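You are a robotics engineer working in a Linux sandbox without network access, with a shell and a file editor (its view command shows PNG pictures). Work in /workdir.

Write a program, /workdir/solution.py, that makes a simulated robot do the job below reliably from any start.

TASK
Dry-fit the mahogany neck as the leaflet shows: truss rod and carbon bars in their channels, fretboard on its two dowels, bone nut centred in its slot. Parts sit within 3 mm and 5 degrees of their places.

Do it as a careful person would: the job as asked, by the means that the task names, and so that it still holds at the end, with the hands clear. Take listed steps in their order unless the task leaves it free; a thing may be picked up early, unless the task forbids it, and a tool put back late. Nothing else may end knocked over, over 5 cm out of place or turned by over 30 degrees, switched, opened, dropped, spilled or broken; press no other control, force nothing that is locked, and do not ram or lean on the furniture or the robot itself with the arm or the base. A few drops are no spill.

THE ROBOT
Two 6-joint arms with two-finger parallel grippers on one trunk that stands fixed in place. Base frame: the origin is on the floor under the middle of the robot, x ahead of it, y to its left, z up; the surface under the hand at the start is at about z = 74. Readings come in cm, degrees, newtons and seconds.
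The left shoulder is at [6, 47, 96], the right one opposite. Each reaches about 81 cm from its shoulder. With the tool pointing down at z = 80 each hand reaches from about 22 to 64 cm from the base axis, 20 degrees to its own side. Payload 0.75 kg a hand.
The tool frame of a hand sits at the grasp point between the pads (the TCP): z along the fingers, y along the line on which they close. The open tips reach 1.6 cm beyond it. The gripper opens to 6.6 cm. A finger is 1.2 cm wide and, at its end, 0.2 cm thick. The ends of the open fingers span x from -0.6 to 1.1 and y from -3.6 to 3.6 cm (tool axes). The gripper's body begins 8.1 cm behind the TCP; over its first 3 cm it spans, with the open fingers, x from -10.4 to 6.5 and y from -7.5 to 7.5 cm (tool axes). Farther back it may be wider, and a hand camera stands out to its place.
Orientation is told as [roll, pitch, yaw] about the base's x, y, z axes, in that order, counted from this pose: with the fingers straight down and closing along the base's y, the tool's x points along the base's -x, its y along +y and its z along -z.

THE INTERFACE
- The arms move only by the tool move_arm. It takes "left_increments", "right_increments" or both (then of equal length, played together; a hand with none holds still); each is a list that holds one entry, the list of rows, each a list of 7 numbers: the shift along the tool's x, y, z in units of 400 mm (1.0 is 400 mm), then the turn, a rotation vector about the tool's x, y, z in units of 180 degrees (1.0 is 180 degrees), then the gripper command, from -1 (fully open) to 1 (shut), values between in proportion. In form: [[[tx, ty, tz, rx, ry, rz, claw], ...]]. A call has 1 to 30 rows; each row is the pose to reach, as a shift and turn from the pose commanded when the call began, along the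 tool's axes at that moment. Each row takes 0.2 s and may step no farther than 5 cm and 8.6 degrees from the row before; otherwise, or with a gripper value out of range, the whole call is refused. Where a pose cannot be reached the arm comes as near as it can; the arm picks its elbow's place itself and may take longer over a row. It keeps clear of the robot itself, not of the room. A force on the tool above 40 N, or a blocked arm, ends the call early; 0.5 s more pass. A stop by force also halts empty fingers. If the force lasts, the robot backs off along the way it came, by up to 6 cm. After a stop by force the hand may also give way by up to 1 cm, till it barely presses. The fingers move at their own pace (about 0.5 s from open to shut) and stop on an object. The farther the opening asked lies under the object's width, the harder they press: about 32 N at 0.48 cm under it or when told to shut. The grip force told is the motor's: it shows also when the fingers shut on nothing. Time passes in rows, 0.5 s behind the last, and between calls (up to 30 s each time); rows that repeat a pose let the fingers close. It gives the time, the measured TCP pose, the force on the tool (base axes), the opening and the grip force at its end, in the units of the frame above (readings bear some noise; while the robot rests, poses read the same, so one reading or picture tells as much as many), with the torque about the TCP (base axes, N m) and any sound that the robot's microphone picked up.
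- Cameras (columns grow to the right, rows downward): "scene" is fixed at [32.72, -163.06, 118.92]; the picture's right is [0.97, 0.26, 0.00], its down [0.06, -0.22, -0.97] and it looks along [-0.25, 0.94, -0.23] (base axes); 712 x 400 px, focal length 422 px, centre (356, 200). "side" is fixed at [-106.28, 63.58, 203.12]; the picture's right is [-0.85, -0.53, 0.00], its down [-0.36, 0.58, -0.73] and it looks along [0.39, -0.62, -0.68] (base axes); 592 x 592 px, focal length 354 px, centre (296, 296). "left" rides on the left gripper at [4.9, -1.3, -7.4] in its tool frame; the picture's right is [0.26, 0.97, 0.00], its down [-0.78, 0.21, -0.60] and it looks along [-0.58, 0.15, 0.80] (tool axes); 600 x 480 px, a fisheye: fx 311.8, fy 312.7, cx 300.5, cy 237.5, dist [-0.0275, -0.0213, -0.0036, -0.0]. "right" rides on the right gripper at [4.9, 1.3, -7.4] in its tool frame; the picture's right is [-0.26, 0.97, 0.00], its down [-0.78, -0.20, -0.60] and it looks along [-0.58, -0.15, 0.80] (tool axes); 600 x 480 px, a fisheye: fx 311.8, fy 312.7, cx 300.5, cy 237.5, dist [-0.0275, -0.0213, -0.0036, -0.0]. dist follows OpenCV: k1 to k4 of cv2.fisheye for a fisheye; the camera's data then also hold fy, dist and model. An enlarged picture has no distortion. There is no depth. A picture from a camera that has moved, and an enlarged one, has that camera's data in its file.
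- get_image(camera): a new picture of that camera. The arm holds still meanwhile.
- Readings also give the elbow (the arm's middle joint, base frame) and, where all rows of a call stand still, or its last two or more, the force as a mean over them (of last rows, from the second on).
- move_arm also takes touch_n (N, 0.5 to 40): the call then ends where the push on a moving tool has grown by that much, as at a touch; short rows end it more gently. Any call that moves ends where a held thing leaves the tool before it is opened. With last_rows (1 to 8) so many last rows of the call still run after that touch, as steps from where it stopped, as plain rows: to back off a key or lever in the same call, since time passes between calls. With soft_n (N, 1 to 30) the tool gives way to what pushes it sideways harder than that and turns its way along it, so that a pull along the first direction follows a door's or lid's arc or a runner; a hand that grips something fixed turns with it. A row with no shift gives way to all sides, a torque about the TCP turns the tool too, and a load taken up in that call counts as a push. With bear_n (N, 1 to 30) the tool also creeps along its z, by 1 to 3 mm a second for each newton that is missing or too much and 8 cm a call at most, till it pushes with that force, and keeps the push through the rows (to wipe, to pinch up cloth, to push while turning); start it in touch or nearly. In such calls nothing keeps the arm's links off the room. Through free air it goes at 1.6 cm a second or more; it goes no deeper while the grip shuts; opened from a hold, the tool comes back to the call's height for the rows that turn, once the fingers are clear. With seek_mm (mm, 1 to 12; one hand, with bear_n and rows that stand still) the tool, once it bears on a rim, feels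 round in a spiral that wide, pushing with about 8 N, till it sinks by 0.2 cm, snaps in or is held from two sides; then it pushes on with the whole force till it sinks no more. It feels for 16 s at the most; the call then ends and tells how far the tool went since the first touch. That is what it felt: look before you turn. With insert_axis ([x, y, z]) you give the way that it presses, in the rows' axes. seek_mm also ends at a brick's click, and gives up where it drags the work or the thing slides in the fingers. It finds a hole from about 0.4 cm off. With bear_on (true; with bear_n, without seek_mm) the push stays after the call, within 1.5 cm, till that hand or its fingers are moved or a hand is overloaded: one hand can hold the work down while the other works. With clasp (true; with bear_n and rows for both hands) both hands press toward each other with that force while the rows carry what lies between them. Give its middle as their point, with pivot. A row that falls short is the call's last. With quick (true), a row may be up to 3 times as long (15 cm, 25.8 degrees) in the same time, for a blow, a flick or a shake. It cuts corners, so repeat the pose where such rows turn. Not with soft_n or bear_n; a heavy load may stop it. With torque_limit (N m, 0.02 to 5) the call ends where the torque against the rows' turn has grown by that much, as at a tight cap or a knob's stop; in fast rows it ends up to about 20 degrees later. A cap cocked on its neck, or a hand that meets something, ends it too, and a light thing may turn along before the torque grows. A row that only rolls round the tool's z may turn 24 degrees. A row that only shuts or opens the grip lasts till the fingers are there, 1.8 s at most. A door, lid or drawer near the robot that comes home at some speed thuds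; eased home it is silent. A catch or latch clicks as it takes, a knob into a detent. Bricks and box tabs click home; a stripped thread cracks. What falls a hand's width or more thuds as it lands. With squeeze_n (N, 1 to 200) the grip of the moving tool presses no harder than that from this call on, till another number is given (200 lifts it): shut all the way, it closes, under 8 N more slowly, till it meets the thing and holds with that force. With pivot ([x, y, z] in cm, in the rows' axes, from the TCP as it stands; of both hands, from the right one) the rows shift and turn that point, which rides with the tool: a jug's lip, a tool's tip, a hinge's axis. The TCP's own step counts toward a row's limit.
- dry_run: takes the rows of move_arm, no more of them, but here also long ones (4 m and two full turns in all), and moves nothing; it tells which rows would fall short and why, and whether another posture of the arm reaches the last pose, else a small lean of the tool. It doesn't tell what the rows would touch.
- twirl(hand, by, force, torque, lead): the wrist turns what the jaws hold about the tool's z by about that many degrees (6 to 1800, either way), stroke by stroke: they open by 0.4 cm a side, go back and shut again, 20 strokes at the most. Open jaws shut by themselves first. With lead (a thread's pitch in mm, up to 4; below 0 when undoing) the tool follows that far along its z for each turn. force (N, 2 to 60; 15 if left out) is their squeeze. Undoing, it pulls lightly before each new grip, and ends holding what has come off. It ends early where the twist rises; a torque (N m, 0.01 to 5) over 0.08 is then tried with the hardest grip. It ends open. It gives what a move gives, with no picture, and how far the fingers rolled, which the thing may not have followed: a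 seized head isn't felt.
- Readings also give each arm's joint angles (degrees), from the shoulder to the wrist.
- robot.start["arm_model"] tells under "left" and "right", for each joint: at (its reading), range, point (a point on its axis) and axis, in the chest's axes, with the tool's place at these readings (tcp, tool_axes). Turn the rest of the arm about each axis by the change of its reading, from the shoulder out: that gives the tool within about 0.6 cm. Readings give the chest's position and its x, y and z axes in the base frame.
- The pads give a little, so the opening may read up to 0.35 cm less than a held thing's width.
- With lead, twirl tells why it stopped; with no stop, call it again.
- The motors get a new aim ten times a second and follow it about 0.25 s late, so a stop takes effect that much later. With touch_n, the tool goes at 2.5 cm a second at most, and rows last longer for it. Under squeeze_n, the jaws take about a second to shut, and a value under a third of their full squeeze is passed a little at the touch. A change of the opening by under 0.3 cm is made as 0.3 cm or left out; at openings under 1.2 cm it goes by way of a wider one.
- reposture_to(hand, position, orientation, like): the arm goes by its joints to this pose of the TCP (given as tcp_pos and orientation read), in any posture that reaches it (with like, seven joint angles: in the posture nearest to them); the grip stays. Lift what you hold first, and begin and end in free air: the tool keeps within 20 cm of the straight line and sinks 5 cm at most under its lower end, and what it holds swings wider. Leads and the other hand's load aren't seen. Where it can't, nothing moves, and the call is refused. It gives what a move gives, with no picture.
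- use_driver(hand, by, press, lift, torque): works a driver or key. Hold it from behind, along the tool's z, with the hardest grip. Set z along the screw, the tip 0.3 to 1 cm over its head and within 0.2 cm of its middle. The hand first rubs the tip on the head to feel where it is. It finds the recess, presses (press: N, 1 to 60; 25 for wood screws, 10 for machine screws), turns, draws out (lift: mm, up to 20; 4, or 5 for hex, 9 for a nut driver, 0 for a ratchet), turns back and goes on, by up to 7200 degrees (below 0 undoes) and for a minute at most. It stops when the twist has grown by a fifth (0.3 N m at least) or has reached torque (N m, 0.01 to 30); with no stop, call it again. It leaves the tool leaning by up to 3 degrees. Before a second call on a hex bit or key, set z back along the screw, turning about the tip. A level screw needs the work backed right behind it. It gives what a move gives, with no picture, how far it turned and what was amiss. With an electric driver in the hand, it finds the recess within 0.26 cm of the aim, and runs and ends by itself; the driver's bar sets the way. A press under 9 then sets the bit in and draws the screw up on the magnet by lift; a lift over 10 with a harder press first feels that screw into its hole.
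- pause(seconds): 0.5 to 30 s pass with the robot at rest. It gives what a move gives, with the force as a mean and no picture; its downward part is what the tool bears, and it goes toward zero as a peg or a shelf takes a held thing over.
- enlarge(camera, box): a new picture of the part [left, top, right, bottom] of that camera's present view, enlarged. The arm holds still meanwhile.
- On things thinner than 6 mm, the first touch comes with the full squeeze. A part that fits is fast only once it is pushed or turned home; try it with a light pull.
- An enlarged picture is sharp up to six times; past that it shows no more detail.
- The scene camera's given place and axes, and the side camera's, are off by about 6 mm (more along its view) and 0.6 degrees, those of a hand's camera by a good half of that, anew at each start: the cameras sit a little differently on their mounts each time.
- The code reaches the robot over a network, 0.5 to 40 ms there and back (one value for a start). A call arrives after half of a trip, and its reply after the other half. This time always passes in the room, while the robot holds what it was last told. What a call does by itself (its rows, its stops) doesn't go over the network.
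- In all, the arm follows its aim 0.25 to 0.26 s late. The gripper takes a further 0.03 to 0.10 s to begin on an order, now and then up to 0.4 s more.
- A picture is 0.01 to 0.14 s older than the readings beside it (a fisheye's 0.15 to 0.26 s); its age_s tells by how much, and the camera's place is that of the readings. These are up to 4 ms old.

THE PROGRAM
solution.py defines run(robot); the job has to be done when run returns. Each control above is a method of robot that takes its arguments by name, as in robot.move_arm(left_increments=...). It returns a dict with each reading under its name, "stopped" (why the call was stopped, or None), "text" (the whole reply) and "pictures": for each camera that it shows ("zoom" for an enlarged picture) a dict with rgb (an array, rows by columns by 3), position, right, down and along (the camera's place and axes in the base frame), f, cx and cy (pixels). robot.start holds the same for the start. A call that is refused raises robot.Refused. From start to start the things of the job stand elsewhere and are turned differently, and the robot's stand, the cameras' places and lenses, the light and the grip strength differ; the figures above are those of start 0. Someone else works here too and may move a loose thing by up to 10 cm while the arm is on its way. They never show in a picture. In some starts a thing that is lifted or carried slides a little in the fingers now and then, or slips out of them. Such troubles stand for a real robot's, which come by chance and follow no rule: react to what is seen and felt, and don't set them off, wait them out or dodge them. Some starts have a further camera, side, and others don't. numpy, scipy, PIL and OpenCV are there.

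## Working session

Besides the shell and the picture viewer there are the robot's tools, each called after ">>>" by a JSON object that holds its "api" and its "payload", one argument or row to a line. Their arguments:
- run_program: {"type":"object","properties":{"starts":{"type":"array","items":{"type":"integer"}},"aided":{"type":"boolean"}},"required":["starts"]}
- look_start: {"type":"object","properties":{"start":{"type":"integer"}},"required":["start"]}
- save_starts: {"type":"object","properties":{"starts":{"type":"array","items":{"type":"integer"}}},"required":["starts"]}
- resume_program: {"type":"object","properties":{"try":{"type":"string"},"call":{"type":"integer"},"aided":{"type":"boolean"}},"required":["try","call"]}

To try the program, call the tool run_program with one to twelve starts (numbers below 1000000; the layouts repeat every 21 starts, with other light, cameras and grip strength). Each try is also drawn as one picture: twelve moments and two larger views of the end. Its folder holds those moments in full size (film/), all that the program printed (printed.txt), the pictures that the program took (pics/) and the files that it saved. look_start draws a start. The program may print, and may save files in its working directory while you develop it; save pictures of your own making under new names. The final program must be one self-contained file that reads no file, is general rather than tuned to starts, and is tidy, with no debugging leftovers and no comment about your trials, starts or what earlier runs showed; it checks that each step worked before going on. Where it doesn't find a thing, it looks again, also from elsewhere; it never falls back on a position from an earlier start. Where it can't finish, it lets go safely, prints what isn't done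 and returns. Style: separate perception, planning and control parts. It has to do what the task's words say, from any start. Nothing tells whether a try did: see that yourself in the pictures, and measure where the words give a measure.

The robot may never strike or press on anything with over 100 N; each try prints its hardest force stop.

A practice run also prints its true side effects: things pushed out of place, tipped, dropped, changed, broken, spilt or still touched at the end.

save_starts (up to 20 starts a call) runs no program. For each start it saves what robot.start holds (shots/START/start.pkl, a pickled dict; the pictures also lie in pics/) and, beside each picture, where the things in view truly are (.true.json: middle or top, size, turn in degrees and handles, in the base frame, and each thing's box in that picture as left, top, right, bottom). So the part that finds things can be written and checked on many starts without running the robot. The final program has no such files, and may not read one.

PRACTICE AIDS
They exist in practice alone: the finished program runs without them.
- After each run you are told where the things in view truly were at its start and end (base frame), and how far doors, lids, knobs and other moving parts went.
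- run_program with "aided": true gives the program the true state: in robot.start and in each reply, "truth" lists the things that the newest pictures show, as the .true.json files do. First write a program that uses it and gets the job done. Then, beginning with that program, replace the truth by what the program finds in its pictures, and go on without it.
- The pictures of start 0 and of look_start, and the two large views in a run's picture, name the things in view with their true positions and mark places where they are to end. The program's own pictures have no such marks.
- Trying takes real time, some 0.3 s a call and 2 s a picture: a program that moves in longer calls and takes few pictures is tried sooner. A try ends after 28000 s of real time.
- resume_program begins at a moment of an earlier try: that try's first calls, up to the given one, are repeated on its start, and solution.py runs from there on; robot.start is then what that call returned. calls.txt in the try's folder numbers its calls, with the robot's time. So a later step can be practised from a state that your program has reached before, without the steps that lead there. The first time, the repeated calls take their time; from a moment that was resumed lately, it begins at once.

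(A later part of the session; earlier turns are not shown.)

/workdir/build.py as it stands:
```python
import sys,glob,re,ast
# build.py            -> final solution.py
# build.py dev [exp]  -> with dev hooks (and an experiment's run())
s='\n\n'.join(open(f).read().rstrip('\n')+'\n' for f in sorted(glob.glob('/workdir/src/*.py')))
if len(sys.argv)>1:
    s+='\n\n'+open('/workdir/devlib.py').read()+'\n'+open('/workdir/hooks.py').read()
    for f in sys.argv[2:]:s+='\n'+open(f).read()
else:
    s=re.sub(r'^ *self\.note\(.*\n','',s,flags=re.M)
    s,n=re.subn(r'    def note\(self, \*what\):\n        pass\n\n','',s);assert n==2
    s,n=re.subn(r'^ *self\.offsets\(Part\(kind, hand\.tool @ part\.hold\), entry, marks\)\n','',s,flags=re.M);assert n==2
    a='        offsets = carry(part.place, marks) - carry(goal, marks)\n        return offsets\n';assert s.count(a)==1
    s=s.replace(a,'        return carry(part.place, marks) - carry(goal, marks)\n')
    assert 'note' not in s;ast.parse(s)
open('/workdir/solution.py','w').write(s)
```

```bash
cd /workdir; cp final_050.py.txt solution.py; rm -f resume.txt; grep -vE "^\[[^]]*\]   (look|cand)" runs/055_start404/out.txt | cut -c1-190 | head -70
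```

```text
[  1 c8 5s] mount [0.01 0.08 0.28][-0.2 0.1 0.2] ((0, 0, 0), np.float64(1.0))
[  1 c8 5s] cam True
[  6 c34 27s] mount [-0.15 -0.03 0.42][0.2 0.1 -0.2] ((0, 0, 0), np.float64(1.0))
[  6 c34 27s] cam True
[ 32 c161 167s] inspect nut sup 0.80/304 x 0.64/76 (-19.81 12.23 0.51) y89.9 p-0.2 r-2.2 d  w 6.59 
[ 33 c161 167s] found nut (-19.81 12.23 0.51) y89.9 p-0.2 r-2.2
[ 34 c161 167s] plan nut right cost 3.1 tip [0.09 -0.44 0.68] z [-0.05 0.71 -0.71] y [1 0 -0.07] q [68 45 94 -72 43 -56] [51 66 42 -45 49 -107] to (0.00 15.28 3.40) y-90.0
[ 38 c174 182s] measure nut sup 0.92/389 x 0.74/89 (-19.88 12.32 0.69) y-90.0 p-0.4 r0.1 d [-0.07 0.1 0.18][-2 0.5 0.2] w 3.29 
      land 23/5 12/4 19/-2 8/-8      land 7/2
[ 39 c180 187s] gripped 0.36
[ 43 c192 210s] measure nut sup 0.55/146 x 0.68/40 (0.14 15.17 4.94) y-89.9 p-0.4 r2.3 d [0.05 -0.03 0.08][-1.4 -0.1 0.1] w 0.36 
[ 44 c192 210s] room 0.09
      land 7/-10 26/-159 15/-34 8/-20
[ 48 c207 237s] measure nut sup 0.87/149 x 0.76/41 (0.12 15.48 4.27) y-90.4 p0.1 r3.9 d [0 0.01 -0.01][-0.7 0.7 -0.5] w 0.36 
      land 12/-37 13/-26 13/29 4/-12 7/-7 5/-16 6/-5 6/5 14/-40 17/32 12/15 12/13
[ 49 c218 257s] hover [-0.12 0.04 0.08] [-0.12 0.03 0.07] [-0.12 0.04 0.08]
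[ 50 c224 265s] inside 0.19
[ 54 c235 296s] measure nut sup 0.92/130 x 0.86/59 (-0.30 15.12 3.51) y-89.9 p0.2 r4.9 d [-0.04 -0.05 -0.16][0.4 -0.2 -0.1] w 0.36 
[ 55 c235 296s] OFFSETS [-0.3 -0.1 0.11] [-0.3 -0.1 0.12] [-0.3 -0.2 0.11]
[ 59 c249 322s] measure nut sup 0.85/196 x 0.66/68 (0.39 15.05 3.64) y-89.9 p-0.3 r4.7 d [0.03 -0.03 -0.01][-0.3 0.3 0.2] w 0.36 
[ 60 c249 322s] OFFSETS [0.39 -0.18 0.26] [0.39 -0.17 0.23] [0.39 -0.27 0.24]
      land 8/-11 57/-282 22/16
[ 64 c264 349s] measure nut sup 0.89/221 x 0.83/75 (-0.18 15.40 4.08) y-89.9 p1.2 r5.9 d [-0.04 0.04 -0.04][0.3 0 -0.2] w 0.36 
      land 45/-23 28/25 13/-22 16/-38 8/14 12/15 12/-13 10/19 6/-22 6/8
[ 65 c273 365s] hover [0.25 -0.06 0.12] [0.25 -0.06 0.2] [0.23 -0.09 0.16]
   sank 0N[-0.16 0 0.1]   sank 3N[-0.17 0.01 -0.11]
[ 66 c281 390s] inside 0.28
[ 70 c291 419s] measure nut sup 0.93/140 x 0.85/60 (0.06 15.08 3.50) y-89.3 p-0.3 r6.1 d [-0.01 -0.02 0.01][0 1.1 0.1] w 0.36 
[ 71 c291 419s] OFFSETS [0.06 -0.15 0.11] [0.06 -0.1 0.09] [0.06 -0.26 0.09]
[ 75 c304 438s] measure nut sup 0.93/287 x 0.81/103 (-0.09 15.30 3.42) y-90.0 p-0.1 r-1.6 d [-0.09 0.02 0.02][-1.6 0.1 0] w 1.46 
[ 76 c304 438s] OFFSETS [-0.1 0 0.03] [-0.1 0.01 0.02] [-0.09 0.04 0.02]
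All parts are seated.
[ 76 c310 446s] END
```

```bash
cd /workdir && export OPENBLAS_NUM_THREADS=1 && rm -f resume.txt && python3 build.py && python3 /tmp/lint.py; python3 -m pyflakes solution.py 2>&1 | head; diff solution.py final_050.py.txt; cp solution.py final_056.py.txt; rm -rf src_bak_056; cp -r src src_bak_056
```

```text
unused def run
unused def __call__
attrs never read set()
130 0 61
python3.13: No module named pyflakes
649,650c649
<     While it is held: its pose in the tool frame, its width between the pads, where it was taken from, and how far
<     it has been seen to drift on its way into its seat.
---
>     While it is held: its pose in the tool frame, its width between the pads, and where it was taken from.
660d658
<     drift: np.ndarray = None
2210,2211c2208
<         narrow = kind is DOWEL_KIND and hand.opening < part.width + 1.8
<         above = 0.9 + part.width * abs(tool[2, 1]) + 0.5 * narrow
---
>         above = 0.9 + part.width * abs(tool[2, 1])
2219,2220c2216
<         hand.held, part.hold = part, flush_hold(hold, kind.shape) if any(kind.cants) else hold
<         part.home, part.drift = part.place, np.zeros(3)
---
>         hand.held, part.hold, part.home = part, flush_hold(hold, kind.shape) if any(kind.cants) else hold, part.place
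2329c2325
<         for slides in range(3 if inside > 0.04 else 0):
---
>         for _ in range(3 if inside > 0.04 else 0):
2333,2335d2328
<             if not slides:
<                 drift = part.drift + offsets[:2].mean(axis=0) * (0.85, 0.4 * (height > 0.17), 0)
<                 part.drift = np.clip(drift, (-0.5, -0.1, 0), (0.5, 0.1, 0))
2371a2365
>         drift = np.zeros(3)
2376c2370
<                 self.hover(hand, shifted(entry, aside - part.drift), marks, 0.15, 1)
---
>                 self.hover(hand, shifted(entry, aside - drift), marks, 0.15, 1)
2380c2374
<                 self.hover(hand, shifted(entry, scatter(kind.across, attempt) - part.drift), marks, 0.2, 1)
---
>                 self.hover(hand, shifted(entry, scatter(kind.across, attempt)), marks, 0.2, 1)
2385c2379
<                 part.drift = np.clip(part.drift + 0.5 * self.offsets(part, goal, marks)[0] * (1, 1, 0), -0.25, 0.25)
---
>                 drift = np.clip(drift + 0.5 * self.offsets(part, goal, marks)[0] * (1, 1, 0), -0.25, 0.25)
```

>>> {"api": "run_program", "payload": {
  "starts": [412,413,414,415,416,417,418,419,420,421,422,423]
}}

```text
start 412: the program ran to its end; ended at 2056 s after 1337 calls; force stops 0; side effects: none; picture: runs/056_start412/film.png
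truly, at the start (base frame, cm): blue truss rod middle [33.5, -13.0, 75.8], turned -90.0 degrees; carbon bar middle [25.1, -13.0, 75.7], turned -90.0 degrees; carbon bar middle [29.3, -13.0, 75.7], turned -90.0 degrees; dotted fretboard middle [54.7, -10.6, 75.7], turned -90.0 degrees; black dowel middle [34.4, 10.6, 74.9], turned -83.0 degrees; black dowel middle [36.1, -6.3, 74.9], turned 132.0 degrees; bone top nut middle [50.1, -4.8, 74.6], turned 116.0 degrees; dowel block middle [29.5, 19.0, 75.0], turned -90.0 degrees; mahogany neck middle [43.0, -5.4, 76.0], turned -90.0 degrees; rod rest middle [29.3, -13.0, 74.8], turned -90.0 degrees; fretboard rest middle [54.7, -10.6, 74.7], turned -90.0 degrees; brown pickup box lid flap middle [39.5, 41.2, 74.1], turned to 0.0 degrees (shut 90.0, open 0.0); neck leaflet middle [71.8, -1.3, 87.3], turned -85.0 degrees
truly, at the end (base frame, cm): blue truss rod middle [43.0, -15.9, 76.6], turned -90.0 degrees; carbon bar middle [41.8, -14.1, 76.7], turned -90.0 degrees; carbon bar middle [44.1, -14.1, 76.7], turned -90.0 degrees; dotted fretboard middle [43.0, -14.1, 77.4], turned -90.0 degrees; black dowel middle [44.3, 7.7, 76.8], turned 65.0 degrees; bone top nut middle [43.0, 9.8, 77.4], turned -180.0 degrees; gold speed knob middle [27.7, -47.3, 76.5], turned 90.0 degrees; gold speed knob middle [33.5, -47.3, 76.5], turned 90.0 degrees; gold speed knob middle [27.7, -52.5, 76.5], turned 90.0 degrees; cream switch tip middle [33.5, -52.5, 77.0], turned 90.0 degrees; brown pickup box right lid wing middle [28.3, 50.7, 74.1], turned to 0.0 degrees (shut 90.0, open 0.0); thumbwheel post middle [39.3, -47.5, 76.5], turned 90.0 degrees; brown pickup box lid flap middle [39.5, 41.2, 74.1], turned to 0.0 degrees (shut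 90.0, open 0.0); gold speed knob middle [27.7, -57.7, 76.5], turned 90.0 degrees; thumbwheel post middle [39.3, -52.5, 76.5], turned 90.0 degrees; knurled switch nut middle [33.5, -57.7, 76.7], turned 90.0 degrees
truly, parts that move: brown pickup box lid flap turns from 90 (shut) to 0 (open) degrees: 0 at the start, 0 to 0 on the way, 0 at the end; brown pickup box right lid wing turns from 90 (shut) to 0 (open) degrees: 0 at the start, 0 to 0 on the way, 0 at the end; brown pickup box lid turns from 90 (shut) to 0 (open) degrees: 0 at the start, 0 to 0 on the way, 0 at the end; brown pickup box right back ear turns from 90 (shut) to 0 (open) degrees: 0 at the start, 0 to 0 on the way, 0 at the end; brown pickup box back wall turns from 90 (shut) to 0 (open) degrees: -0 at the start, -0 to -0 on the way, -0 at the end; brown pickup box left lid wing turns from 90 (shut) to 0 (open) degrees: 0 at the start, 0 to 0 on the way, 0 at the end
All parts are seated.

start 413: the program ran to its end; ended at 8788 s after 6154 calls; force stops 0; side effects: none; picture: runs/056_start413/film.png
truly, at the start (base frame, cm): blue truss rod middle [36.1, -23.2, 75.8], turned -89.0 degrees; carbon bar middle [27.7, -23.3, 75.7], turned -89.0 degrees; carbon bar middle [31.9, -23.2, 75.7], turned -89.0 degrees; dotted fretboard middle [61.4, -25.8, 75.7], turned -82.0 degrees; black dowel middle [34.7, 17.2, 74.9], turned 126.0 degrees; black dowel middle [29.2, 2.5, 74.9], turned -136.0 degrees; bone top nut middle [26.6, -13.0, 75.5], turned 79.0 degrees; dowel block middle [34.5, 9.0, 75.0], turned -90.0 degrees; rod rest middle [31.9, -23.2, 74.8], turned -89.0 degrees; mahogany neck middle [48.0, -15.4, 76.0], turned -90.0 degrees; gold speed knob middle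 [32.7, -57.3, 76.5], turned 90.0 degrees; gold speed knob middle [38.5, -57.3, 76.5], turned 90.0 degrees; thumbwheel post middle [44.3, -57.5, 76.5], turned 90.0 degrees; brown pickup box lid flap middle [44.5, 31.2, 74.1], turned to 0.0 degrees (shut 90.0, open 0.0); tailpiece stud middle [49.5, -57.5, 76.3], turned 90.0 degrees; gold speed knob middle [32.7, -62.5, 76.5], turned 90.0 degrees
truly, at the end (base frame, cm): blue truss rod middle [47.9, -25.8, 76.6], turned -90.0 degrees; carbon bar middle [31.4, -22.1, 75.6], turned -87.0 degrees; carbon bar middle [46.8, -24.0, 76.7], turned -90.0 degrees; dotted fretboard middle [61.4, -25.8, 75.7], turned -82.0 degrees; black dowel middle [34.7, 17.2, 74.9], turned 126.0 degrees; black dowel middle [29.2, 2.5, 74.9], turned -136.0 degrees; bone top nut middle [26.3, -13.8, 74.6], turned 90.0 degrees; brown pickup box right lid wing middle [33.3, 40.7, 74.1], turned to 0.0 degrees (shut 90.0, open 0.0); brown pickup box right back ear middle [32.2, 51.4, 74.1], turned to 0.0 degrees (shut 90.0, open 0.0); gold speed knob middle [32.7, -57.3, 76.5], turned 90.0 degrees; rod rest middle [31.4, -23.1, 74.8], turned -87.0 degrees; gold speed knob middle [38.5, -57.3, 76.5], turned 90.0 degrees; brown pickup box lid middle [44.5, 41.0, 74.1], turned to 0.0 degrees (shut 90.0, open 0.0); brown pickup box lid flap middle [44.5, 31.2, 74.1], turned to 0.0 degrees (shut 90.0, open 0.0); gold speed knob middle [32.7, -62.5, 76.5], turned 90.0 degrees; thumbwheel post middle [44.3, -57.5, 76.5], turned 90.0 degrees
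truly, parts that move: brown pickup box lid flap turns from 90 (shut) to 0 (open) degrees: 0 at the start, 0 to 0 on the way, 0 at the end; brown pickup box right lid wing turns from 90 (shut) to 0 (open) degrees: 0 at the start, 0 to 0 on the way, 0 at the end; brown pickup box right back ear turns from 90 (shut) to 0 (open) degrees: 0 at the start, 0 to 0 on the way, 0 at the end; brown pickup box lid turns from 90 (shut) to 0 (open) degrees: 0 at the start, 0 to 0 on the way, 0 at the end; brown pickup box back wall turns from 90 (shut) to 0 (open) degrees: -0 at the start, -0 to -0 on the way, -0 at the end; brown pickup box right side turns from 90 (shut) to 0 (open) degrees: 0 at the start, 0 to 0 on the way, 0 at the end; brown pickup box left lid wing turns from 90 (shut) to 0 (open) degrees: 0 at the start, 0 to 0 on the way, 0 at the end
Setback: the right hand has lost its part.
Setback: the carbon bar does not go in.
Setback: the carbon bar does not go in.
Setback: the carbon bar does not go in.
Setback: the carbon bar does not go in.
Setback: the carbon bar does not go in.
Setback: the carbon bar does not go in.
Setback: the carbon bar does not go in.
Setback: the carbon bar does not go in.
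Setback: the carbon bar does not go in.
Setback: the carbon bar does not go in.
Setback: the carbon bar does not go in.
Not fitted: carbon bar, dowel, fretboard, nut.

start 414: the program ran to its end; ended at 3236 s after 2053 calls; force stops 0; side effects: none; picture: runs/056_start414/film.png
truly, at the start (base frame, cm): blue truss rod middle [43.0, -26.5, 75.8], turned -89.0 degrees; carbon bar middle [34.6, -26.6, 75.7], turned -89.0 degrees; carbon bar middle [38.8, -26.5, 75.7], turned -89.0 degrees; dotted fretboard middle [66.4, -31.8, 75.7], turned -83.0 degrees; black dowel middle [44.0, 10.1, 74.9], turned -106.0 degrees; black dowel middle [30.4, -4.0, 74.9], turned 123.0 degrees; bone top nut middle [36.1, -23.5, 74.6], turned -63.0 degrees; dowel block middle [39.5, 4.0, 75.0], turned -90.0 degrees; rod rest middle [38.8, -26.5, 74.8], turned -89.0 degrees; mahogany neck middle [53.0, -20.4, 76.0], turned -90.0 degrees; brown pickup box lid flap middle [49.5, 26.2, 74.1], turned to 0.0 degrees (shut 90.0, open 0.0); gold speed knob middle [37.7, -62.3, 76.5], turned 90.0 degrees; gold speed knob middle [43.5, -62.3, 76.5], turned 90.0 degrees; brown pickup box right lid wing middle [38.3, 35.7, 74.1], turned to 0.0 degrees (shut 90.0, open 0.0)
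truly, at the end (base frame, cm): blue truss rod middle [53.0, -31.0, 76.6], turned -90.0 degrees; carbon bar middle [54.2, -29.0, 76.7], turned -90.0 degrees; carbon bar middle [51.9, -29.1, 76.7], turned -90.0 degrees; dotted fretboard middle [53.0, -29.2, 77.4], turned -90.0 degrees; black dowel middle [54.2, -7.4, 76.8], turned -105.0 degrees; bone top nut middle [52.9, -5.2, 77.4], turned -179.0 degrees; brown pickup box right back ear middle [37.2, 46.4, 74.1], turned to 0.0 degrees (shut 90.0, open 0.0); brown pickup box right lid wing middle [38.3, 35.7, 74.1], turned to 0.0 degrees (shut 90.0, open 0.0); rod rest middle [38.7, -26.5, 74.8], turned -89.0 degrees; brown pickup box right side middle [37.2, 57.2, 74.1], turned to 0.0 degrees (shut 90.0, open 0.0); gold speed knob middle [37.7, -62.3, 76.5], turned 90.0 degrees; brown pickup box lid middle [49.5, 36.0, 74.1], turned to 0.0 degrees (shut 90.0, open 0.0); brown pickup box back wall middle [49.5, 46.3, 74.1], turned to -0.0 degrees (shut 90.0, open 0.0); gold speed knob middle [43.5, -62.3, 76.5], turned 90.0 degrees; brown pickup box lid flap middle [49.5, 26.2, 74.1], turned to 0.0 degrees (shut 90.0, open 0.0); gold speed knob middle [37.7, -67.5, 76.5], turned 90.0 degrees
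truly, parts that move: brown pickup box lid flap turns from 90 (shut) to 0 (open) degrees: 0 at the start, 0 to 0 on the way, 0 at the end; brown pickup box right lid wing turns from 90 (shut) to 0 (open) degrees: 0 at the start, 0 to 0 on the way, 0 at the end; brown pickup box right back ear turns from 90 (shut) to 0 (open) degrees: 0 at the start, 0 to 0 on the way, 0 at the end; brown pickup box right side turns from 90 (shut) to 0 (open) degrees: 0 at the start, 0 to 0 on the way, 0 at the end; brown pickup box lid turns from 90 (shut) to 0 (open) degrees: 0 at the start, 0 to 0 on the way, 0 at the end; brown pickup box back wall turns from 90 (shut) to 0 (open) degrees: -0 at the start, -0 to -0 on the way, -0 at the end; brown pickup box left lid wing turns from 90 (shut) to 0 (open) degrees: 0 at the start, 0 to 0 on the way, 0 at the end; brown pickup box left back ear turns from 90 (shut) to 0 (open) degrees: 0 at the start, 0 to 0 on the way, 0 at the end
Setback: the dowel is not seated.
Setback: the dowel is not seated.
Setback: the dowel is not seated.
Setback: the dowel is not seated.
Setback: the dowel is not seated.
Setback: the dowel is not seated.
All parts are seated.

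start 415: the program ran to its end; ended at 1659 s after 1056 calls; force stops 0; side effects: none; picture: runs/056_start415/film.png
truly, at the start (base frame, cm): blue truss rod middle [47.8, -32.7, 75.8], turned -90.0 degrees; carbon bar middle [39.4, -32.8, 75.7], turned -90.0 degrees; carbon bar middle [43.6, -32.7, 75.7], turned -90.0 degrees; dotted fretboard middle [68.1, -19.3, 75.7], turned -89.0 degrees; black dowel middle [35.7, -1.9, 74.9], turned 45.0 degrees; black dowel middle [35.9, 1.2, 74.9], turned -71.0 degrees; bone top nut middle [49.9, 3.9, 74.6], turned 99.0 degrees; rod rest middle [43.6, -32.7, 74.8], turned -90.0 degrees; dowel block middle [44.5, 4.0, 75.0], turned -90.0 degrees; mahogany neck middle [58.0, -20.4, 76.0], turned -90.0 degrees; gold speed knob middle [42.7, -62.3, 76.5], turned 90.0 degrees; gold speed knob middle [48.5, -62.3, 76.5], turned 90.0 degrees; thumbwheel post middle [54.3, -62.5, 76.5], turned 90.0 degrees; gold speed knob middle [42.7, -67.5, 76.5], turned 90.0 degrees; cream switch tip middle [48.5, -67.5, 77.0], turned 90.0 degrees; fretboard rest middle [68.1, -19.3, 74.7], turned -89.0 degrees
truly, at the end (base frame, cm): blue truss rod middle [58.0, -30.8, 76.6], turned -90.0 degrees; carbon bar middle [56.9, -29.1, 76.7], turned -90.0 degrees; carbon bar middle [59.2, -29.0, 76.7], turned -90.0 degrees; dotted fretboard middle [57.9, -29.0, 77.4], turned -90.0 degrees; black dowel middle [59.2, -7.3, 76.8], turned -6.0 degrees; bone top nut middle [57.8, -5.2, 77.4], turned -180.0 degrees; brown pickup box right back ear middle [42.2, 46.4, 74.1], turned to 0.0 degrees (shut 90.0, open 0.0); brown pickup box right lid wing middle [43.3, 35.7, 74.1], turned to 0.0 degrees (shut 90.0, open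 0.0); rod rest middle [43.5, -32.7, 74.8], turned -90.0 degrees; brown pickup box right side middle [42.2, 57.2, 74.1], turned to 0.0 degrees (shut 90.0, open 0.0); gold speed knob middle [42.7, -62.3, 76.5], turned 90.0 degrees; brown pickup box lid middle [54.5, 36.0, 74.1], turned to 0.0 degrees (shut 90.0, open 0.0); brown pickup box back wall middle [54.5, 46.3, 74.1], turned to -0.0 degrees (shut 90.0, open 0.0); gold speed knob middle [48.5, -62.3, 76.5], turned 90.0 degrees; brown pickup box lid flap middle [54.5, 26.2, 74.1], turned to 0.0 degrees (shut 90.0, open 0.0); brown pickup box middle [54.5, 57.2, 74.1], turned -180.0 degrees
truly, parts that move: brown pickup box right back ear turns from 90 (shut) to 0 (open) degrees: 0 at the start, 0 to 0 on the way, 0 at the end; brown pickup box right lid wing turns from 90 (shut) to 0 (open) degrees: 0 at the start, 0 to 0 on the way, 0 at the end; brown pickup box right side turns from 90 (shut) to 0 (open) degrees: 0 at the start, 0 to 0 on the way, 0 at the end; brown pickup box lid turns from 90 (shut) to 0 (open) degrees: 0 at the start, 0 to 0 on the way, 0 at the end; brown pickup box back wall turns from 90 (shut) to 0 (open) degrees: -0 at the start, -0 to -0 on the way, -0 at the end; brown pickup box lid flap turns from 90 (shut) to 0 (open) degrees: 0 at the start, 0 to 0 on the way, 0 at the end; brown pickup box right front ear turns from 90 (shut) to 0 (open) degrees: -0 at the start, -0 to -0 on the way, -0 at the end; brown pickup box left lid wing turns from 90 (shut) to 0 (open) degrees: 0 at the start, 0 to 0 on the way, 0 at the end
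Setback: the right arm stopped: stopped in row 10 (right hand): the held thing left the tool; the commanded pose is now the measured one.
All parts are seated.

start 416: the program ran to its end; ended at 1330 s after 905 calls; force stops 0; side effects: none; picture: runs/056_start416/film.png
truly, at the start (base frame, cm): blue truss rod middle [47.9, -23.6, 75.8], turned -92.0 degrees; carbon bar middle [39.5, -23.3, 75.7], turned -92.0 degrees; carbon bar middle [43.7, -23.5, 75.7], turned -92.0 degrees; dotted fretboard middle [68.7, -18.7, 75.7], turned -87.0 degrees; black dowel middle [51.0, -8.7, 74.9], turned 125.0 degrees; black dowel middle [48.8, 19.0, 74.9], turned 64.0 degrees; bone top nut middle [38.1, -0.6, 74.6], turned -157.0 degrees; dowel block middle [44.5, 9.0, 75.0], turned -90.0 degrees; gold speed knob middle [42.7, -57.3, 76.5], turned 90.0 degrees; gold speed knob middle [48.5, -57.3, 76.5], turned 90.0 degrees; rod rest middle [43.7, -23.5, 74.8], turned -92.0 degrees; gold speed knob middle [42.7, -62.5, 76.5], turned 90.0 degrees; cream switch tip middle [48.5, -62.5, 77.0], turned 90.0 degrees; tailpiece stud middle [59.5, -57.5, 76.3], turned 90.0 degrees; mahogany neck middle [58.0, -15.4, 76.0], turned -90.0 degrees; gold speed knob middle [42.7, -67.7, 76.5], turned 90.0 degrees
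truly, at the end (base frame, cm): blue truss rod middle [58.0, -25.9, 76.6], turned -90.0 degrees; carbon bar middle [56.8, -24.1, 76.7], turned -90.0 degrees; carbon bar middle [59.1, -24.0, 76.7], turned -90.0 degrees; dotted fretboard middle [57.9, -24.1, 77.4], turned -90.0 degrees; black dowel middle [59.2, -2.4, 76.8], turned 119.0 degrees; bone top nut middle [58.0, -0.2, 77.4], turned 180.0 degrees; brown pickup box right lid wing middle [43.3, 40.7, 74.1], turned to 0.0 degrees (shut 90.0, open 0.0); gold speed knob middle [42.7, -57.3, 76.5], turned 90.0 degrees; rod rest middle [43.6, -23.5, 74.8], turned -92.0 degrees; gold speed knob middle [42.7, -62.5, 76.5], turned 90.0 degrees; gold speed knob middle [48.5, -57.3, 76.5], turned 90.0 degrees; brown pickup box right side middle [42.2, 62.2, 74.1], turned to 0.0 degrees (shut 90.0, open 0.0); brown pickup box lid middle [54.5, 41.0, 74.1], turned to 0.0 degrees (shut 90.0, open 0.0); brown pickup box lid flap middle [54.5, 31.2, 74.1], turned to 0.0 degrees (shut 90.0, open 0.0); brown pickup box back wall middle [54.5, 51.3, 74.1], turned to -0.0 degrees (shut 90.0, open 0.0); gold speed knob middle [42.7, -67.7, 76.5], turned 90.0 degrees
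truly, parts that move: brown pickup box right lid wing turns from 90 (shut) to 0 (open) degrees: 0 at the start, 0 to 0 on the way, 0 at the end; brown pickup box right back ear turns from 90 (shut) to 0 (open) degrees: 0 at the start, 0 to 0 on the way, 0 at the end; brown pickup box right side turns from 90 (shut) to 0 (open) degrees: 0 at the start, 0 to 0 on the way, 0 at the end; brown pickup box lid turns from 90 (shut) to 0 (open) degrees: 0 at the start, 0 to 0 on the way, 0 at the end; brown pickup box lid flap turns from 90 (shut) to 0 (open) degrees: 0 at the start, 0 to 0 on the way, 0 at the end; brown pickup box back wall turns from 90 (shut) to 0 (open) degrees: -0 at the start, -0 to -0 on the way, -0 at the end; brown pickup box left lid wing turns from 90 (shut) to 0 (open) degrees: 0 at the start, 0 to 0 on the way, 0 at the end; brown pickup box left back ear turns from 90 (shut) to 0 (open) degrees: 0 at the start, 0 to 0 on the way, 0 at the end
All parts are seated.

start 417: the program ran to its end; ended at 1317 s after 872 calls; force stops 0; side effects: none; picture: runs/056_start417/film.png
truly, at the start (base frame, cm): blue truss rod middle [43.8, -20.2, 75.8], turned -87.0 degrees; carbon bar middle [35.5, -20.7, 75.7], turned -87.0 degrees; carbon bar middle [39.7, -20.5, 75.7], turned -87.0 degrees; dotted fretboard middle [63.8, -28.8, 75.7], turned -90.0 degrees; black dowel middle [45.4, 11.9, 74.9], turned 150.0 degrees; black dowel middle [30.0, 7.8, 74.9], turned 160.0 degrees; bone top nut middle [60.7, -12.9, 75.5], turned 82.0 degrees; rod rest middle [39.7, -20.5, 74.8], turned -87.0 degrees; mahogany neck middle [53.0, -15.4, 76.0], turned -90.0 degrees; dowel block middle [39.5, 9.0, 75.0], turned -90.0 degrees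; fretboard rest middle [63.8, -28.8, 74.7], turned -90.0 degrees; gold speed knob middle [37.7, -57.3, 76.5], turned 90.0 degrees; gold speed knob middle [43.5, -57.3, 76.5], turned 90.0 degrees; thumbwheel post middle [49.3, -57.5, 76.5], turned 90.0 degrees; tailpiece stud middle [54.5, -57.5, 76.3], turned 90.0 degrees; brown pickup box lid flap middle [49.5, 31.2, 74.1], turned to 0.0 degrees (shut 90.0, open 0.0)
truly, at the end (base frame, cm): blue truss rod middle [53.0, -25.9, 76.6], turned -90.0 degrees; carbon bar middle [51.9, -24.0, 76.7], turned -90.0 degrees; carbon bar middle [54.2, -24.0, 76.7], turned -90.0 degrees; dotted fretboard middle [53.0, -24.1, 77.4], turned -90.0 degrees; bone top nut middle [53.0, -0.2, 77.4], turned 0.0 degrees; brown pickup box right lid wing middle [38.3, 40.7, 74.1], turned to 0.0 degrees (shut 90.0, open 0.0); brown pickup box right back ear middle [37.2, 51.4, 74.1], turned to 0.0 degrees (shut 90.0, open 0.0); gold speed knob middle [37.7, -57.3, 76.5], turned 90.0 degrees; gold speed knob middle [43.5, -57.3, 76.5], turned 90.0 degrees; gold speed knob middle [37.7, -62.5, 76.5], turned 90.0 degrees; brown pickup box lid middle [49.5, 41.0, 74.1], turned to 0.0 degrees (shut 90.0, open 0.0); rod rest middle [39.5, -20.5, 74.8], turned -87.0 degrees; brown pickup box right side middle [37.2, 62.2, 74.1], turned to 0.0 degrees (shut 90.0, open 0.0); brown pickup box lid flap middle [49.5, 31.2, 74.1], turned to 0.0 degrees (shut 90.0, open 0.0); brown pickup box back wall middle [49.5, 51.3, 74.1], turned to -0.0 degrees (shut 90.0, open 0.0); thumbwheel post middle [49.3, -57.5, 76.5], turned 90.0 degrees
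truly, parts that move: brown pickup box lid flap turns from 90 (shut) to 0 (open) degrees: 0 at the start, 0 to 0 on the way, 0 at the end; brown pickup box right lid wing turns from 90 (shut) to 0 (open) degrees: 0 at the start, 0 to 0 on the way, 0 at the end; brown pickup box right back ear turns from 90 (shut) to 0 (open) degrees: 0 at the start, 0 to 0 on the way, 0 at the end; brown pickup box lid turns from 90 (shut) to 0 (open) degrees: 0 at the start, 0 to 0 on the way, 0 at the end; brown pickup box right side turns from 90 (shut) to 0 (open) degrees: 0 at the start, 0 to 0 on the way, 0 at the end; brown pickup box back wall turns from 90 (shut) to 0 (open) degrees: -0 at the start, -0 to -0 on the way, -0 at the end; brown pickup box left lid wing turns from 90 (shut) to 0 (open) degrees: 0 at the start, 0 to 0 on the way, 0 at the end; brown pickup box left back ear turns from 90 (shut) to 0 (open) degrees: 0 at the start, 0 to 0 on the way, 0 at the end
All parts are seated.

start 418: the program ran to its end; ended at 2076 s after 1299 calls; force stops 0; side effects: none; picture: runs/056_start418/film.png
truly, at the start (base frame, cm): blue truss rod middle [43.8, -25.7, 75.8], turned -85.0 degrees; carbon bar middle [35.5, -26.4, 75.7], turned -85.0 degrees; carbon bar middle [39.6, -26.1, 75.7], turned -85.0 degrees; dotted fretboard middle [64.9, -17.2, 75.7], turned -94.0 degrees; black dowel middle [31.0, -9.4, 74.9], turned 7.0 degrees; bone top nut middle [35.2, 8.5, 74.6], turned 16.0 degrees; dowel block middle [41.9, 8.5, 75.0], turned -104.0 degrees; rod rest middle [39.6, -26.1, 74.8], turned -85.0 degrees; mahogany neck middle [53.0, -10.4, 76.0], turned -90.0 degrees; gold speed knob middle [37.7, -52.3, 76.5], turned 90.0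 degrees; gold speed knob middle [43.5, -52.3, 76.5], turned 90.0 degrees; gold speed knob middle [37.7, -57.5, 76.5], turned 90.0 degrees; cream switch tip middle [43.5, -57.5, 77.0], turned 90.0 degrees
truly, at the end (base frame, cm): blue truss rod middle [53.0, -20.8, 76.6], turned -90.0 degrees; carbon bar middle [51.8, -18.9, 76.7], turned -90.0 degrees; carbon bar middle [54.1, -18.9, 76.7], turned -90.0 degrees; dotted fretboard middle [52.9, -18.9, 77.4], turned -90.0 degrees; black dowel middle [54.2, 2.8, 76.8], turned -27.0 degrees; bone top nut middle [53.0, 4.9, 77.4], turned 0.0 degrees; brown pickup box right lid wing middle [38.2, 45.7, 74.1], turned to 0.0 degrees (shut 90.0, open 0.0); gold speed knob middle [37.7, -52.3, 76.5], turned 90.0 degrees; rod rest middle [39.3, -26.1, 74.8], turned -85.0 degrees; gold speed knob middle [37.7, -57.5, 76.5], turned 90.0 degrees; gold speed knob middle [43.5, -52.3, 76.5], turned 90.0 degrees; brown pickup box right back ear middle [37.2, 56.4, 74.1], turned to 0.0 degrees (shut 90.0, open 0.0); cream switch tip middle [43.5, -57.5, 77.0], turned 90.0 degrees; gold speed knob middle [37.7, -62.7, 76.5], turned 90.0 degrees; brown pickup box lid flap middle [49.5, 36.2, 74.1], turned to 0.0 degrees (shut 90.0, open 0.0); brown pickup box lid middle [49.5, 46.1, 74.1], turned to 0.0 degrees (shut 90.0, open 0.0)
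truly, parts that move: brown pickup box right lid wing turns from 90 (shut) to 0 (open) degrees: 0 at the start, 0 to 0 on the way, 0 at the end; brown pickup box right back ear turns from 90 (shut) to 0 (open) degrees: 0 at the start, 0 to 0 on the way, 0 at the end; brown pickup box lid flap turns from 90 (shut) to 0 (open) degrees: 0 at the start, 0 to 0 on the way, 0 at the end; brown pickup box lid turns from 90 (shut) to 0 (open) degrees: 0 at the start, 0 to 0 on the way, 0 at the end; brown pickup box back wall turns from 90 (shut) to 0 (open) degrees: -0 at the start, -0 to -0 on the way, -0 at the end; brown pickup box right side turns from 90 (shut) to 0 (open) degrees: 0 at the start, 0 to 0 on the way, 0 at the end; brown pickup box left lid wing turns from 90 (shut) to 0 (open) degrees: 0 at the start, 0 to 0 on the way, 0 at the end; brown pickup box left back ear turns from 90 (shut) to 0 (open) degrees: 0 at the start, 0 to 0 on the way, 0 at the end
Setback: the dowel is not seated.
Setback: the dowel is not where it should be.
All parts are seated.

start 419: the program ran to its end; ended at 1337 s after 874 calls; force stops 0; side effects: none; picture: runs/056_start419/film.png
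truly, at the start (base frame, cm): blue truss rod middle [39.7, -25.9, 75.8], turned -90.0 degrees; carbon bar middle [31.3, -25.8, 75.7], turned -90.0 degrees; carbon bar middle [35.5, -25.9, 75.7], turned -90.0 degrees; dotted fretboard middle [61.9, -23.3, 75.7], turned -90.0 degrees; black dowel middle [40.5, 10.7, 74.9], turned -55.0 degrees; black dowel middle [26.2, 5.9, 74.9], turned -141.0 degrees; bone top nut middle [34.9, 13.9, 74.6], turned 170.0 degrees; rod rest middle [35.5, -25.9, 74.8], turned -90.0 degrees; mahogany neck middle [48.0, -20.4, 76.0], turned -90.0 degrees; dowel block middle [34.5, 4.0, 75.0], turned -90.0 degrees; fretboard rest middle [61.9, -23.3, 74.7], turned -90.0 degrees; brown pickup box lid flap middle [44.5, 26.2, 74.1], turned to 0.0 degrees (shut 90.0, open 0.0); gold speed knob middle [38.5, -62.3, 76.5], turned 90.0 degrees; gold speed knob middle [32.7, -62.3, 76.5], turned 90.0 degrees; thumbwheel post middle [44.3, -62.5, 76.5], turned 90.0 degrees; brown pickup box right lid wing middle [33.3, 35.7, 74.1], turned to 0.0 degrees (shut 90.0, open 0.0)
truly, at the end (base frame, cm): blue truss rod middle [48.0, -30.8, 76.6], turned -90.0 degrees; carbon bar middle [46.9, -28.9, 76.7], turned -90.0 degrees; carbon bar middle [49.2, -28.9, 76.7], turned -90.0 degrees; dotted fretboard middle [48.1, -28.9, 77.4], turned -90.0 degrees; black dowel middle [49.3, -7.2, 76.8], turned -107.0 degrees; bone top nut middle [48.1, -5.1, 77.4], turned -180.0 degrees; brown pickup box right lid wing middle [33.3, 35.7, 74.1], turned to 0.0 degrees (shut 90.0, open 0.0); brown pickup box right back ear middle [32.2, 46.4, 74.1], turned to 0.0 degrees (shut 90.0, open 0.0); rod rest middle [35.5, -25.8, 74.8], turned -90.0 degrees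; brown pickup box right side middle [32.2, 57.2, 74.1], turned to 0.0 degrees (shut 90.0, open 0.0); brown pickup box lid middle [44.5, 36.0, 74.1], turned to 0.0 degrees (shut 90.0, open 0.0); brown pickup box back wall middle [44.5, 46.3, 74.1], turned to -0.0 degrees (shut 90.0, open 0.0); gold speed knob middle [32.7, -62.3, 76.5], turned 90.0 degrees; brown pickup box lid flap middle [44.5, 26.2, 74.1], turned to 0.0 degrees (shut 90.0, open 0.0); gold speed knob middle [38.5, -62.3, 76.5], turned 90.0 degrees; brown pickup box middle [44.5, 57.2, 74.1], turned -180.0 degrees
truly, parts that move: brown pickup box lid flap turns from 90 (shut) to 0 (open) degrees: 0 at the start, 0 to 0 on the way, 0 at the end; brown pickup box right lid wing turns from 90 (shut) to 0 (open) degrees: 0 at the start, 0 to 0 on the way, 0 at the end; brown pickup box right back ear turns from 90 (shut) to 0 (open) degrees: 0 at the start, 0 to 0 on the way, 0 at the end; brown pickup box right side turns from 90 (shut) to 0 (open) degrees: 0 at the start, 0 to 0 on the way, 0 at the end; brown pickup box lid turns from 90 (shut) to 0 (open) degrees: 0 at the start, 0 to 0 on the way, 0 at the end; brown pickup box back wall turns from 90 (shut) to 0 (open) degrees: -0 at the start, -0 to -0 on the way, -0 at the end; brown pickup box right front ear turns from 90 (shut) to 0 (open) degrees: -0 at the start, -0 to -0 on the way, -0 at the end; brown pickup box left lid wing turns from 90 (shut) to 0 (open) degrees: 0 at the start, 0 to 0 on the way, 0 at the end
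All parts are seated.

start 420: the program ran to its end; ended at 2819 s after 1724 calls; force stops 0; side effects: none; picture: runs/056_start420/film.png
truly, at the start (base frame, cm): blue truss rod middle [42.0, -28.9, 75.8], turned -89.0 degrees; carbon bar middle [33.6, -29.0, 75.7], turned -89.0 degrees; carbon bar middle [37.8, -28.9, 75.7], turned -89.0 degrees; dotted fretboard middle [63.4, -23.4, 75.7], turned -89.0 degrees; black dowel middle [33.5, -0.2, 74.9], turned -146.0 degrees; black dowel middle [32.4, 2.4, 74.9], turned 121.0 degrees; bone top nut middle [46.0, 16.7, 74.6], turned 89.0 degrees; dowel block middle [39.5, 9.0, 75.0], turned -90.0 degrees; rod rest middle [37.8, -28.9, 74.8], turned -89.0 degrees; gold speed knob middle [37.7, -57.3, 76.5], turned 90.0 degrees; gold speed knob middle [43.5, -57.3, 76.5], turned 90.0 degrees; mahogany neck middle [53.0, -15.4, 76.0], turned -90.0 degrees; thumbwheel post middle [49.3, -57.5, 76.5], turned 90.0 degrees; cream switch tip middle [43.5, -62.5, 77.0], turned 90.0 degrees; gold speed knob middle [37.7, -62.5, 76.5], turned 90.0 degrees; fretboard rest middle [63.4, -23.4, 74.7], turned -89.0 degrees
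truly, at the end (base frame, cm): blue truss rod middle [53.1, -26.0, 76.6], turned -90.0 degrees; carbon bar middle [51.9, -24.1, 76.7], turned -90.0 degrees; carbon bar middle [54.2, -24.1, 76.7], turned -90.0 degrees; dotted fretboard middle [53.0, -24.2, 77.4], turned -90.0 degrees; black dowel middle [54.3, -2.4, 76.8], turned 159.0 degrees; bone top nut middle [53.1, -0.2, 77.4], turned -180.0 degrees; brown pickup box right lid wing middle [38.3, 40.7, 74.1], turned to 0.0 degrees (shut 90.0, open 0.0); brown pickup box right back ear middle [37.2, 51.4, 74.1], turned to 0.0 degrees (shut 90.0, open 0.0); rod rest middle [37.9, -28.9, 74.8], turned -89.0 degrees; gold speed knob middle [37.7, -57.3, 76.5], turned 90.0 degrees; gold speed knob middle [43.5, -57.3, 76.5], turned 90.0 degrees; gold speed knob middle [37.7, -62.5, 76.5], turned 90.0 degrees; brown pickup box lid middle [49.5, 41.0, 74.1], turned to 0.0 degrees (shut 90.0, open 0.0); brown pickup box right side middle [37.2, 62.2, 74.1], turned to 0.0 degrees (shut 90.0, open 0.0); brown pickup box lid flap middle [49.5, 31.2, 74.1], turned to 0.0 degrees (shut 90.0, open 0.0); brown pickup box back wall middle [49.5, 51.3, 74.1], turned to -0.0 degrees (shut 90.0, open 0.0)
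truly, parts that move: brown pickup box right lid wing turns from 90 (shut) to 0 (open) degrees: 0 at the start, 0 to 0 on the way, 0 at the end; brown pickup box right back ear turns from 90 (shut) to 0 (open) degrees: 0 at the start, 0 to 0 on the way, 0 at the end; brown pickup box lid turns from 90 (shut) to 0 (open) degrees: 0 at the start, 0 to 0 on the way, 0 at the end; brown pickup box right side turns from 90 (shut) to 0 (open) degrees: 0 at the start, 0 to 0 on the way, 0 at the end; brown pickup box lid flap turns from 90 (shut) to 0 (open) degrees: 0 at the start, 0 to 0 on the way, 0 at the end; brown pickup box back wall turns from 90 (shut) to 0 (open) degrees: -0 at the start, -0 to -0 on the way, -0 at the end; brown pickup box left lid wing turns from 90 (shut) to 0 (open) degrees: 0 at the start, 0 to 0 on the way, 0 at the end; brown pickup box left back ear turns from 90 (shut) to 0 (open) degrees: 0 at the start, 0 to 0 on the way, 0 at the end
Setback: the dowel is not where it should be.
Setback: the dowel is not where it should be.
Setback: the dowel does not go in.
All parts are seated.

start 421: the program ran to its end; ended at 1961 s after 1273 calls; force stops 1, the hardest at 40 N; side effects: none; picture: runs/056_start421/film.png
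truly, at the start (base frame, cm): blue truss rod middle [44.2, -4.9, 75.8], turned -94.0 degrees; carbon bar middle [35.9, -4.2, 75.7], turned -94.0 degrees; carbon bar middle [40.1, -4.6, 75.7], turned -94.0 degrees; dotted fretboard middle [64.9, 6.5, 75.7], turned -92.0 degrees; black dowel middle [31.3, 26.9, 74.9], turned 118.0 degrees; black dowel middle [29.8, 5.8, 74.9], turned -135.0 degrees; bone top nut middle [60.1, 15.7, 74.6], turned -104.0 degrees; dowel block middle [39.5, 29.0, 75.0], turned -90.0 degrees; rod rest middle [40.1, -4.6, 74.8], turned -94.0 degrees; mahogany neck middle [53.0, 4.6, 76.0], turned -90.0 degrees; brown pickup box lid flap middle [49.5, 51.2, 74.1], turned to 0.0 degrees (shut 90.0, open 0.0); gold speed knob middle [37.7, -37.3, 76.5], turned 90.0 degrees; fretboard rest middle [64.9, 6.5, 74.7], turned -92.0 degrees; brown pickup box right lid wing middle [38.3, 60.7, 74.1], turned to 0.0 degrees (shut 90.0, open 0.0)
truly, at the end (base frame, cm): blue truss rod middle [53.0, -5.9, 76.6], turned -90.0 degrees; carbon bar middle [54.1, -4.0, 76.7], turned -90.0 degrees; carbon bar middle [51.8, -4.0, 76.7], turned -90.0 degrees; dotted fretboard middle [52.9, -4.1, 77.4], turned -90.0 degrees; black dowel middle [54.2, 17.6, 77.0], turned -98.0 degrees; bone top nut middle [53.0, 19.7, 77.4], turned -180.0 degrees; gold speed knob middle [37.7, -42.5, 76.5], turned 90.0 degrees; gold speed knob middle [37.7, -37.3, 76.5], turned 90.0 degrees; gold speed knob middle [37.7, -47.7, 76.5], turned 90.0 degrees; cream switch tip middle [43.5, -42.5, 77.0], turned 90.0 degrees; gold speed knob middle [43.5, -37.3, 76.5], turned 90.0 degrees; dowel block middle [39.5, 29.0, 75.0], turned -90.0 degrees; knurled switch nut middle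 [43.5, -47.7, 76.7], turned 90.0 degrees; thumbwheel post middle [49.3, -42.5, 76.5], turned 90.0 degrees; thumbwheel post middle [49.3, -37.5, 76.5], turned 90.0 degrees; cream switch ring middle [49.3, -47.7, 76.6], turned -90.0 degrees
truly, parts that move: brown pickup box lid flap turns from 90 (shut) to 0 (open) degrees: 0 at the start, 0 to 0 on the way, 0 at the end; brown pickup box right lid wing turns from 90 (shut) to 0 (open) degrees: 0 at the start, 0 to 0 on the way, 0 at the end; brown pickup box lid turns from 90 (shut) to 0 (open) degrees: 0 at the start, 0 to 0 on the way, 0 at the end; brown pickup box right back ear turns from 90 (shut) to 0 (open) degrees: 0 at the start, 0 to 0 on the way, 0 at the end; brown pickup box left lid wing turns from 90 (shut) to 0 (open) degrees: 0 at the start, 0 to 0 on the way, 0 at the end
Setback: the right arm stopped: stopped in row 4 (right hand): the force on the tool passed its limit at 40 N (the readings are from after the stop); the commanded pose is now the measured one.
All parts are seated.

start 422: the program ran to its end; ended at 2205 s after 1344 calls; force stops 0; side effects: none; picture: runs/056_start422/film.png
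truly, at the start (base frame, cm): blue truss rod middle [47.9, -20.6, 75.8], turned -83.0 degrees; carbon bar middle [39.5, -21.6, 75.7], turned -83.0 degrees; carbon bar middle [43.7, -21.1, 75.7], turned -83.0 degrees; dotted fretboard middle [67.8, -24.0, 75.7], turned -90.0 degrees; black dowel middle [49.8, 11.0, 74.9], turned 37.0 degrees; black dowel middle [45.9, 6.0, 74.9], turned 60.0 degrees; bone top nut middle [41.6, -19.4, 74.6], turned 109.0 degrees; dowel block middle [41.4, 11.6, 75.0], turned -97.0 degrees; rod rest middle [43.7, -21.1, 74.8], turned -83.0 degrees; mahogany neck middle [58.0, -15.4, 76.0], turned -90.0 degrees; brown pickup box lid flap middle [54.5, 31.2, 74.1], turned to 0.0 degrees (shut 90.0, open 0.0); brown pickup box right lid wing middle [43.3, 40.7, 74.1], turned to 0.0 degrees (shut 90.0, open 0.0); gold speed knob middle [42.7, -57.3, 76.5], turned 90.0 degrees
truly, at the end (base frame, cm): blue truss rod middle [58.0, -25.8, 76.6], turned -90.0 degrees; carbon bar middle [56.9, -23.9, 76.7], turned -90.0 degrees; carbon bar middle [59.1, -23.9, 76.7], turned -90.0 degrees; dotted fretboard middle [58.0, -24.1, 77.4], turned -90.0 degrees; black dowel middle [59.2, -2.3, 76.8], turned 22.0 degrees; bone top nut middle [57.8, -0.2, 77.4], turned 0.0 degrees; brown pickup box right lid wing middle [43.3, 40.7, 74.1], turned to 0.0 degrees (shut 90.0, open 0.0); brown pickup box right back ear middle [42.2, 51.4, 74.1], turned to 0.0 degrees (shut 90.0, open 0.0); gold speed knob middle [42.7, -57.3, 76.5], turned 90.0 degrees; rod rest middle [43.7, -21.0, 74.8], turned -83.0 degrees; gold speed knob middle [42.7, -62.5, 76.5], turned 90.0 degrees; gold speed knob middle [48.5, -57.3, 76.5], turned 90.0 degrees; brown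 pickup box right side middle [42.2, 62.2, 74.1], turned to 0.0 degrees (shut 90.0, open 0.0); brown pickup box lid middle [54.5, 41.0, 74.1], turned to 0.0 degrees (shut 90.0, open 0.0); brown pickup box lid flap middle [54.5, 31.2, 74.1], turned to 0.0 degrees (shut 90.0, open 0.0); gold speed knob middle [42.7, -67.7, 76.5], turned 90.0 degrees
truly, parts that move: brown pickup box lid flap turns from 90 (shut) to 0 (open) degrees: 0 at the start, 0 to 0 on the way, 0 at the end; brown pickup box right lid wing turns from 90 (shut) to 0 (open) degrees: 0 at the start, 0 to 0 on the way, 0 at the end; brown pickup box right back ear turns from 90 (shut) to 0 (open) degrees: 0 at the start, 0 to 0 on the way, 0 at the end; brown pickup box right side turns from 90 (shut) to 0 (open) degrees: 0 at the start, 0 to 0 on the way, 0 at the end; brown pickup box lid turns from 90 (shut) to 0 (open) degrees: 0 at the start, 0 to 0 on the way, 0 at the end; brown pickup box back wall turns from 90 (shut) to 0 (open) degrees: -0 at the start, -0 to -0 on the way, -0 at the end; brown pickup box left lid wing turns from 90 (shut) to 0 (open) degrees: 0 at the start, 0 to 0 on the way, 0 at the end; brown pickup box left back ear turns from 90 (shut) to 0 (open) degrees: 0 at the start, 0 to 0 on the way, 0 at the end
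Setback: the left hand does not come to its place.
All parts are seated.

start 423: the program ran to its end; ended at 1195 s after 824 calls; force stops 0; side effects: none; picture: runs/056_start423/film.png
truly, at the start (base frame, cm): blue truss rod middle [37.6, -26.8, 75.8], turned -83.0 degrees; carbon bar middle [29.3, -27.8, 75.7], turned -83.0 degrees; carbon bar middle [33.5, -27.3, 75.7], turned -83.0 degrees; dotted fretboard middle [60.4, -31.2, 75.7], turned -87.0 degrees; black dowel middle [53.9, -1.7, 74.9], turned -90.0 degrees; black dowel middle [41.4, 2.2, 74.9], turned 89.0 degrees; bone top nut middle [29.3, 12.9, 74.6], turned 49.0 degrees; mahogany neck middle [48.0, -20.4, 76.0], turned -90.0 degrees; dowel block middle [34.5, 4.0, 75.0], turned -90.0 degrees; rod rest middle [33.5, -27.3, 74.8], turned -83.0 degrees; fretboard rest middle [60.4, -31.2, 74.7], turned -87.0 degrees; thumbwheel post middle [44.3, -62.5, 76.5], turned 90.0 degrees; tailpiece stud middle [49.5, -62.5, 76.3], turned 90.0 degrees; gold speed knob middle [38.5, -62.3, 76.5], turned 90.0 degrees; gold speed knob middle [32.7, -62.3, 76.5], turned 90.0 degrees; thumbwheel post middle [44.3, -67.5, 76.5], turned 90.0 degrees
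truly, at the end (base frame, cm): blue truss rod middle [48.0, -30.9, 76.6], turned -90.0 degrees; carbon bar middle [49.1, -29.0, 76.7], turned -90.0 degrees; carbon bar middle [46.9, -29.0, 76.7], turned -90.0 degrees; dotted fretboard middle [48.0, -29.2, 77.4], turned -90.0 degrees; black dowel middle [49.2, -7.4, 76.8], turned -135.0 degrees; bone top nut middle [48.1, -5.2, 77.4], turned 0.0 degrees; brown pickup box right lid wing middle [33.3, 35.7, 74.1], turned to 0.0 degrees (shut 90.0, open 0.0); brown pickup box right back ear middle [32.2, 46.4, 74.1], turned to 0.0 degrees (shut 90.0, open 0.0); rod rest middle [33.4, -27.3, 74.8], turned -84.0 degrees; brown pickup box right side middle [32.2, 57.2, 74.1], turned to 0.0 degrees (shut 90.0, open 0.0); brown pickup box lid middle [44.5, 36.0, 74.1], turned to 0.0 degrees (shut 90.0, open 0.0); brown pickup box back wall middle [44.5, 46.3, 74.1], turned to -0.0 degrees (shut 90.0, open 0.0); gold speed knob middle [32.7, -62.3, 76.5], turned 90.0 degrees; brown pickup box lid flap middle [44.5, 26.2, 74.1], turned to 0.0 degrees (shut 90.0, open 0.0); gold speed knob middle [38.5, -62.3, 76.5], turned 90.0 degrees; brown pickup box middle [44.5, 57.2, 74.1], turned -180.0 degrees
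truly, parts that move: brown pickup box right back ear turns from 90 (shut) to 0 (open) degrees: 0 at the start, 0 to 0 on the way, 0 at the end; brown pickup box right lid wing turns from 90 (shut) to 0 (open) degrees: 0 at the start, 0 to 0 on the way, 0 at the end; brown pickup box right side turns from 90 (shut) to 0 (open) degrees: 0 at the start, 0 to 0 on the way, 0 at the end; brown pickup box lid turns from 90 (shut) to 0 (open) degrees: 0 at the start, 0 to 0 on the way, 0 at the end; brown pickup box back wall turns from 90 (shut) to 0 (open) degrees: -0 at the start, -0 to -0 on the way, -0 at the end; brown pickup box lid flap turns from 90 (shut) to 0 (open) degrees: 0 at the start, 0 to 0 on the way, 0 at the end; brown pickup box right front ear turns from 90 (shut) to 0 (open) degrees: -0 at the start, -0 to -0 on the way, -0 at the end; brown pickup box left lid wing turns from 90 (shut) to 0 (open) degrees: 0 at the start, 0 to 0 on the way, 0 at the end
All parts are seated.
```

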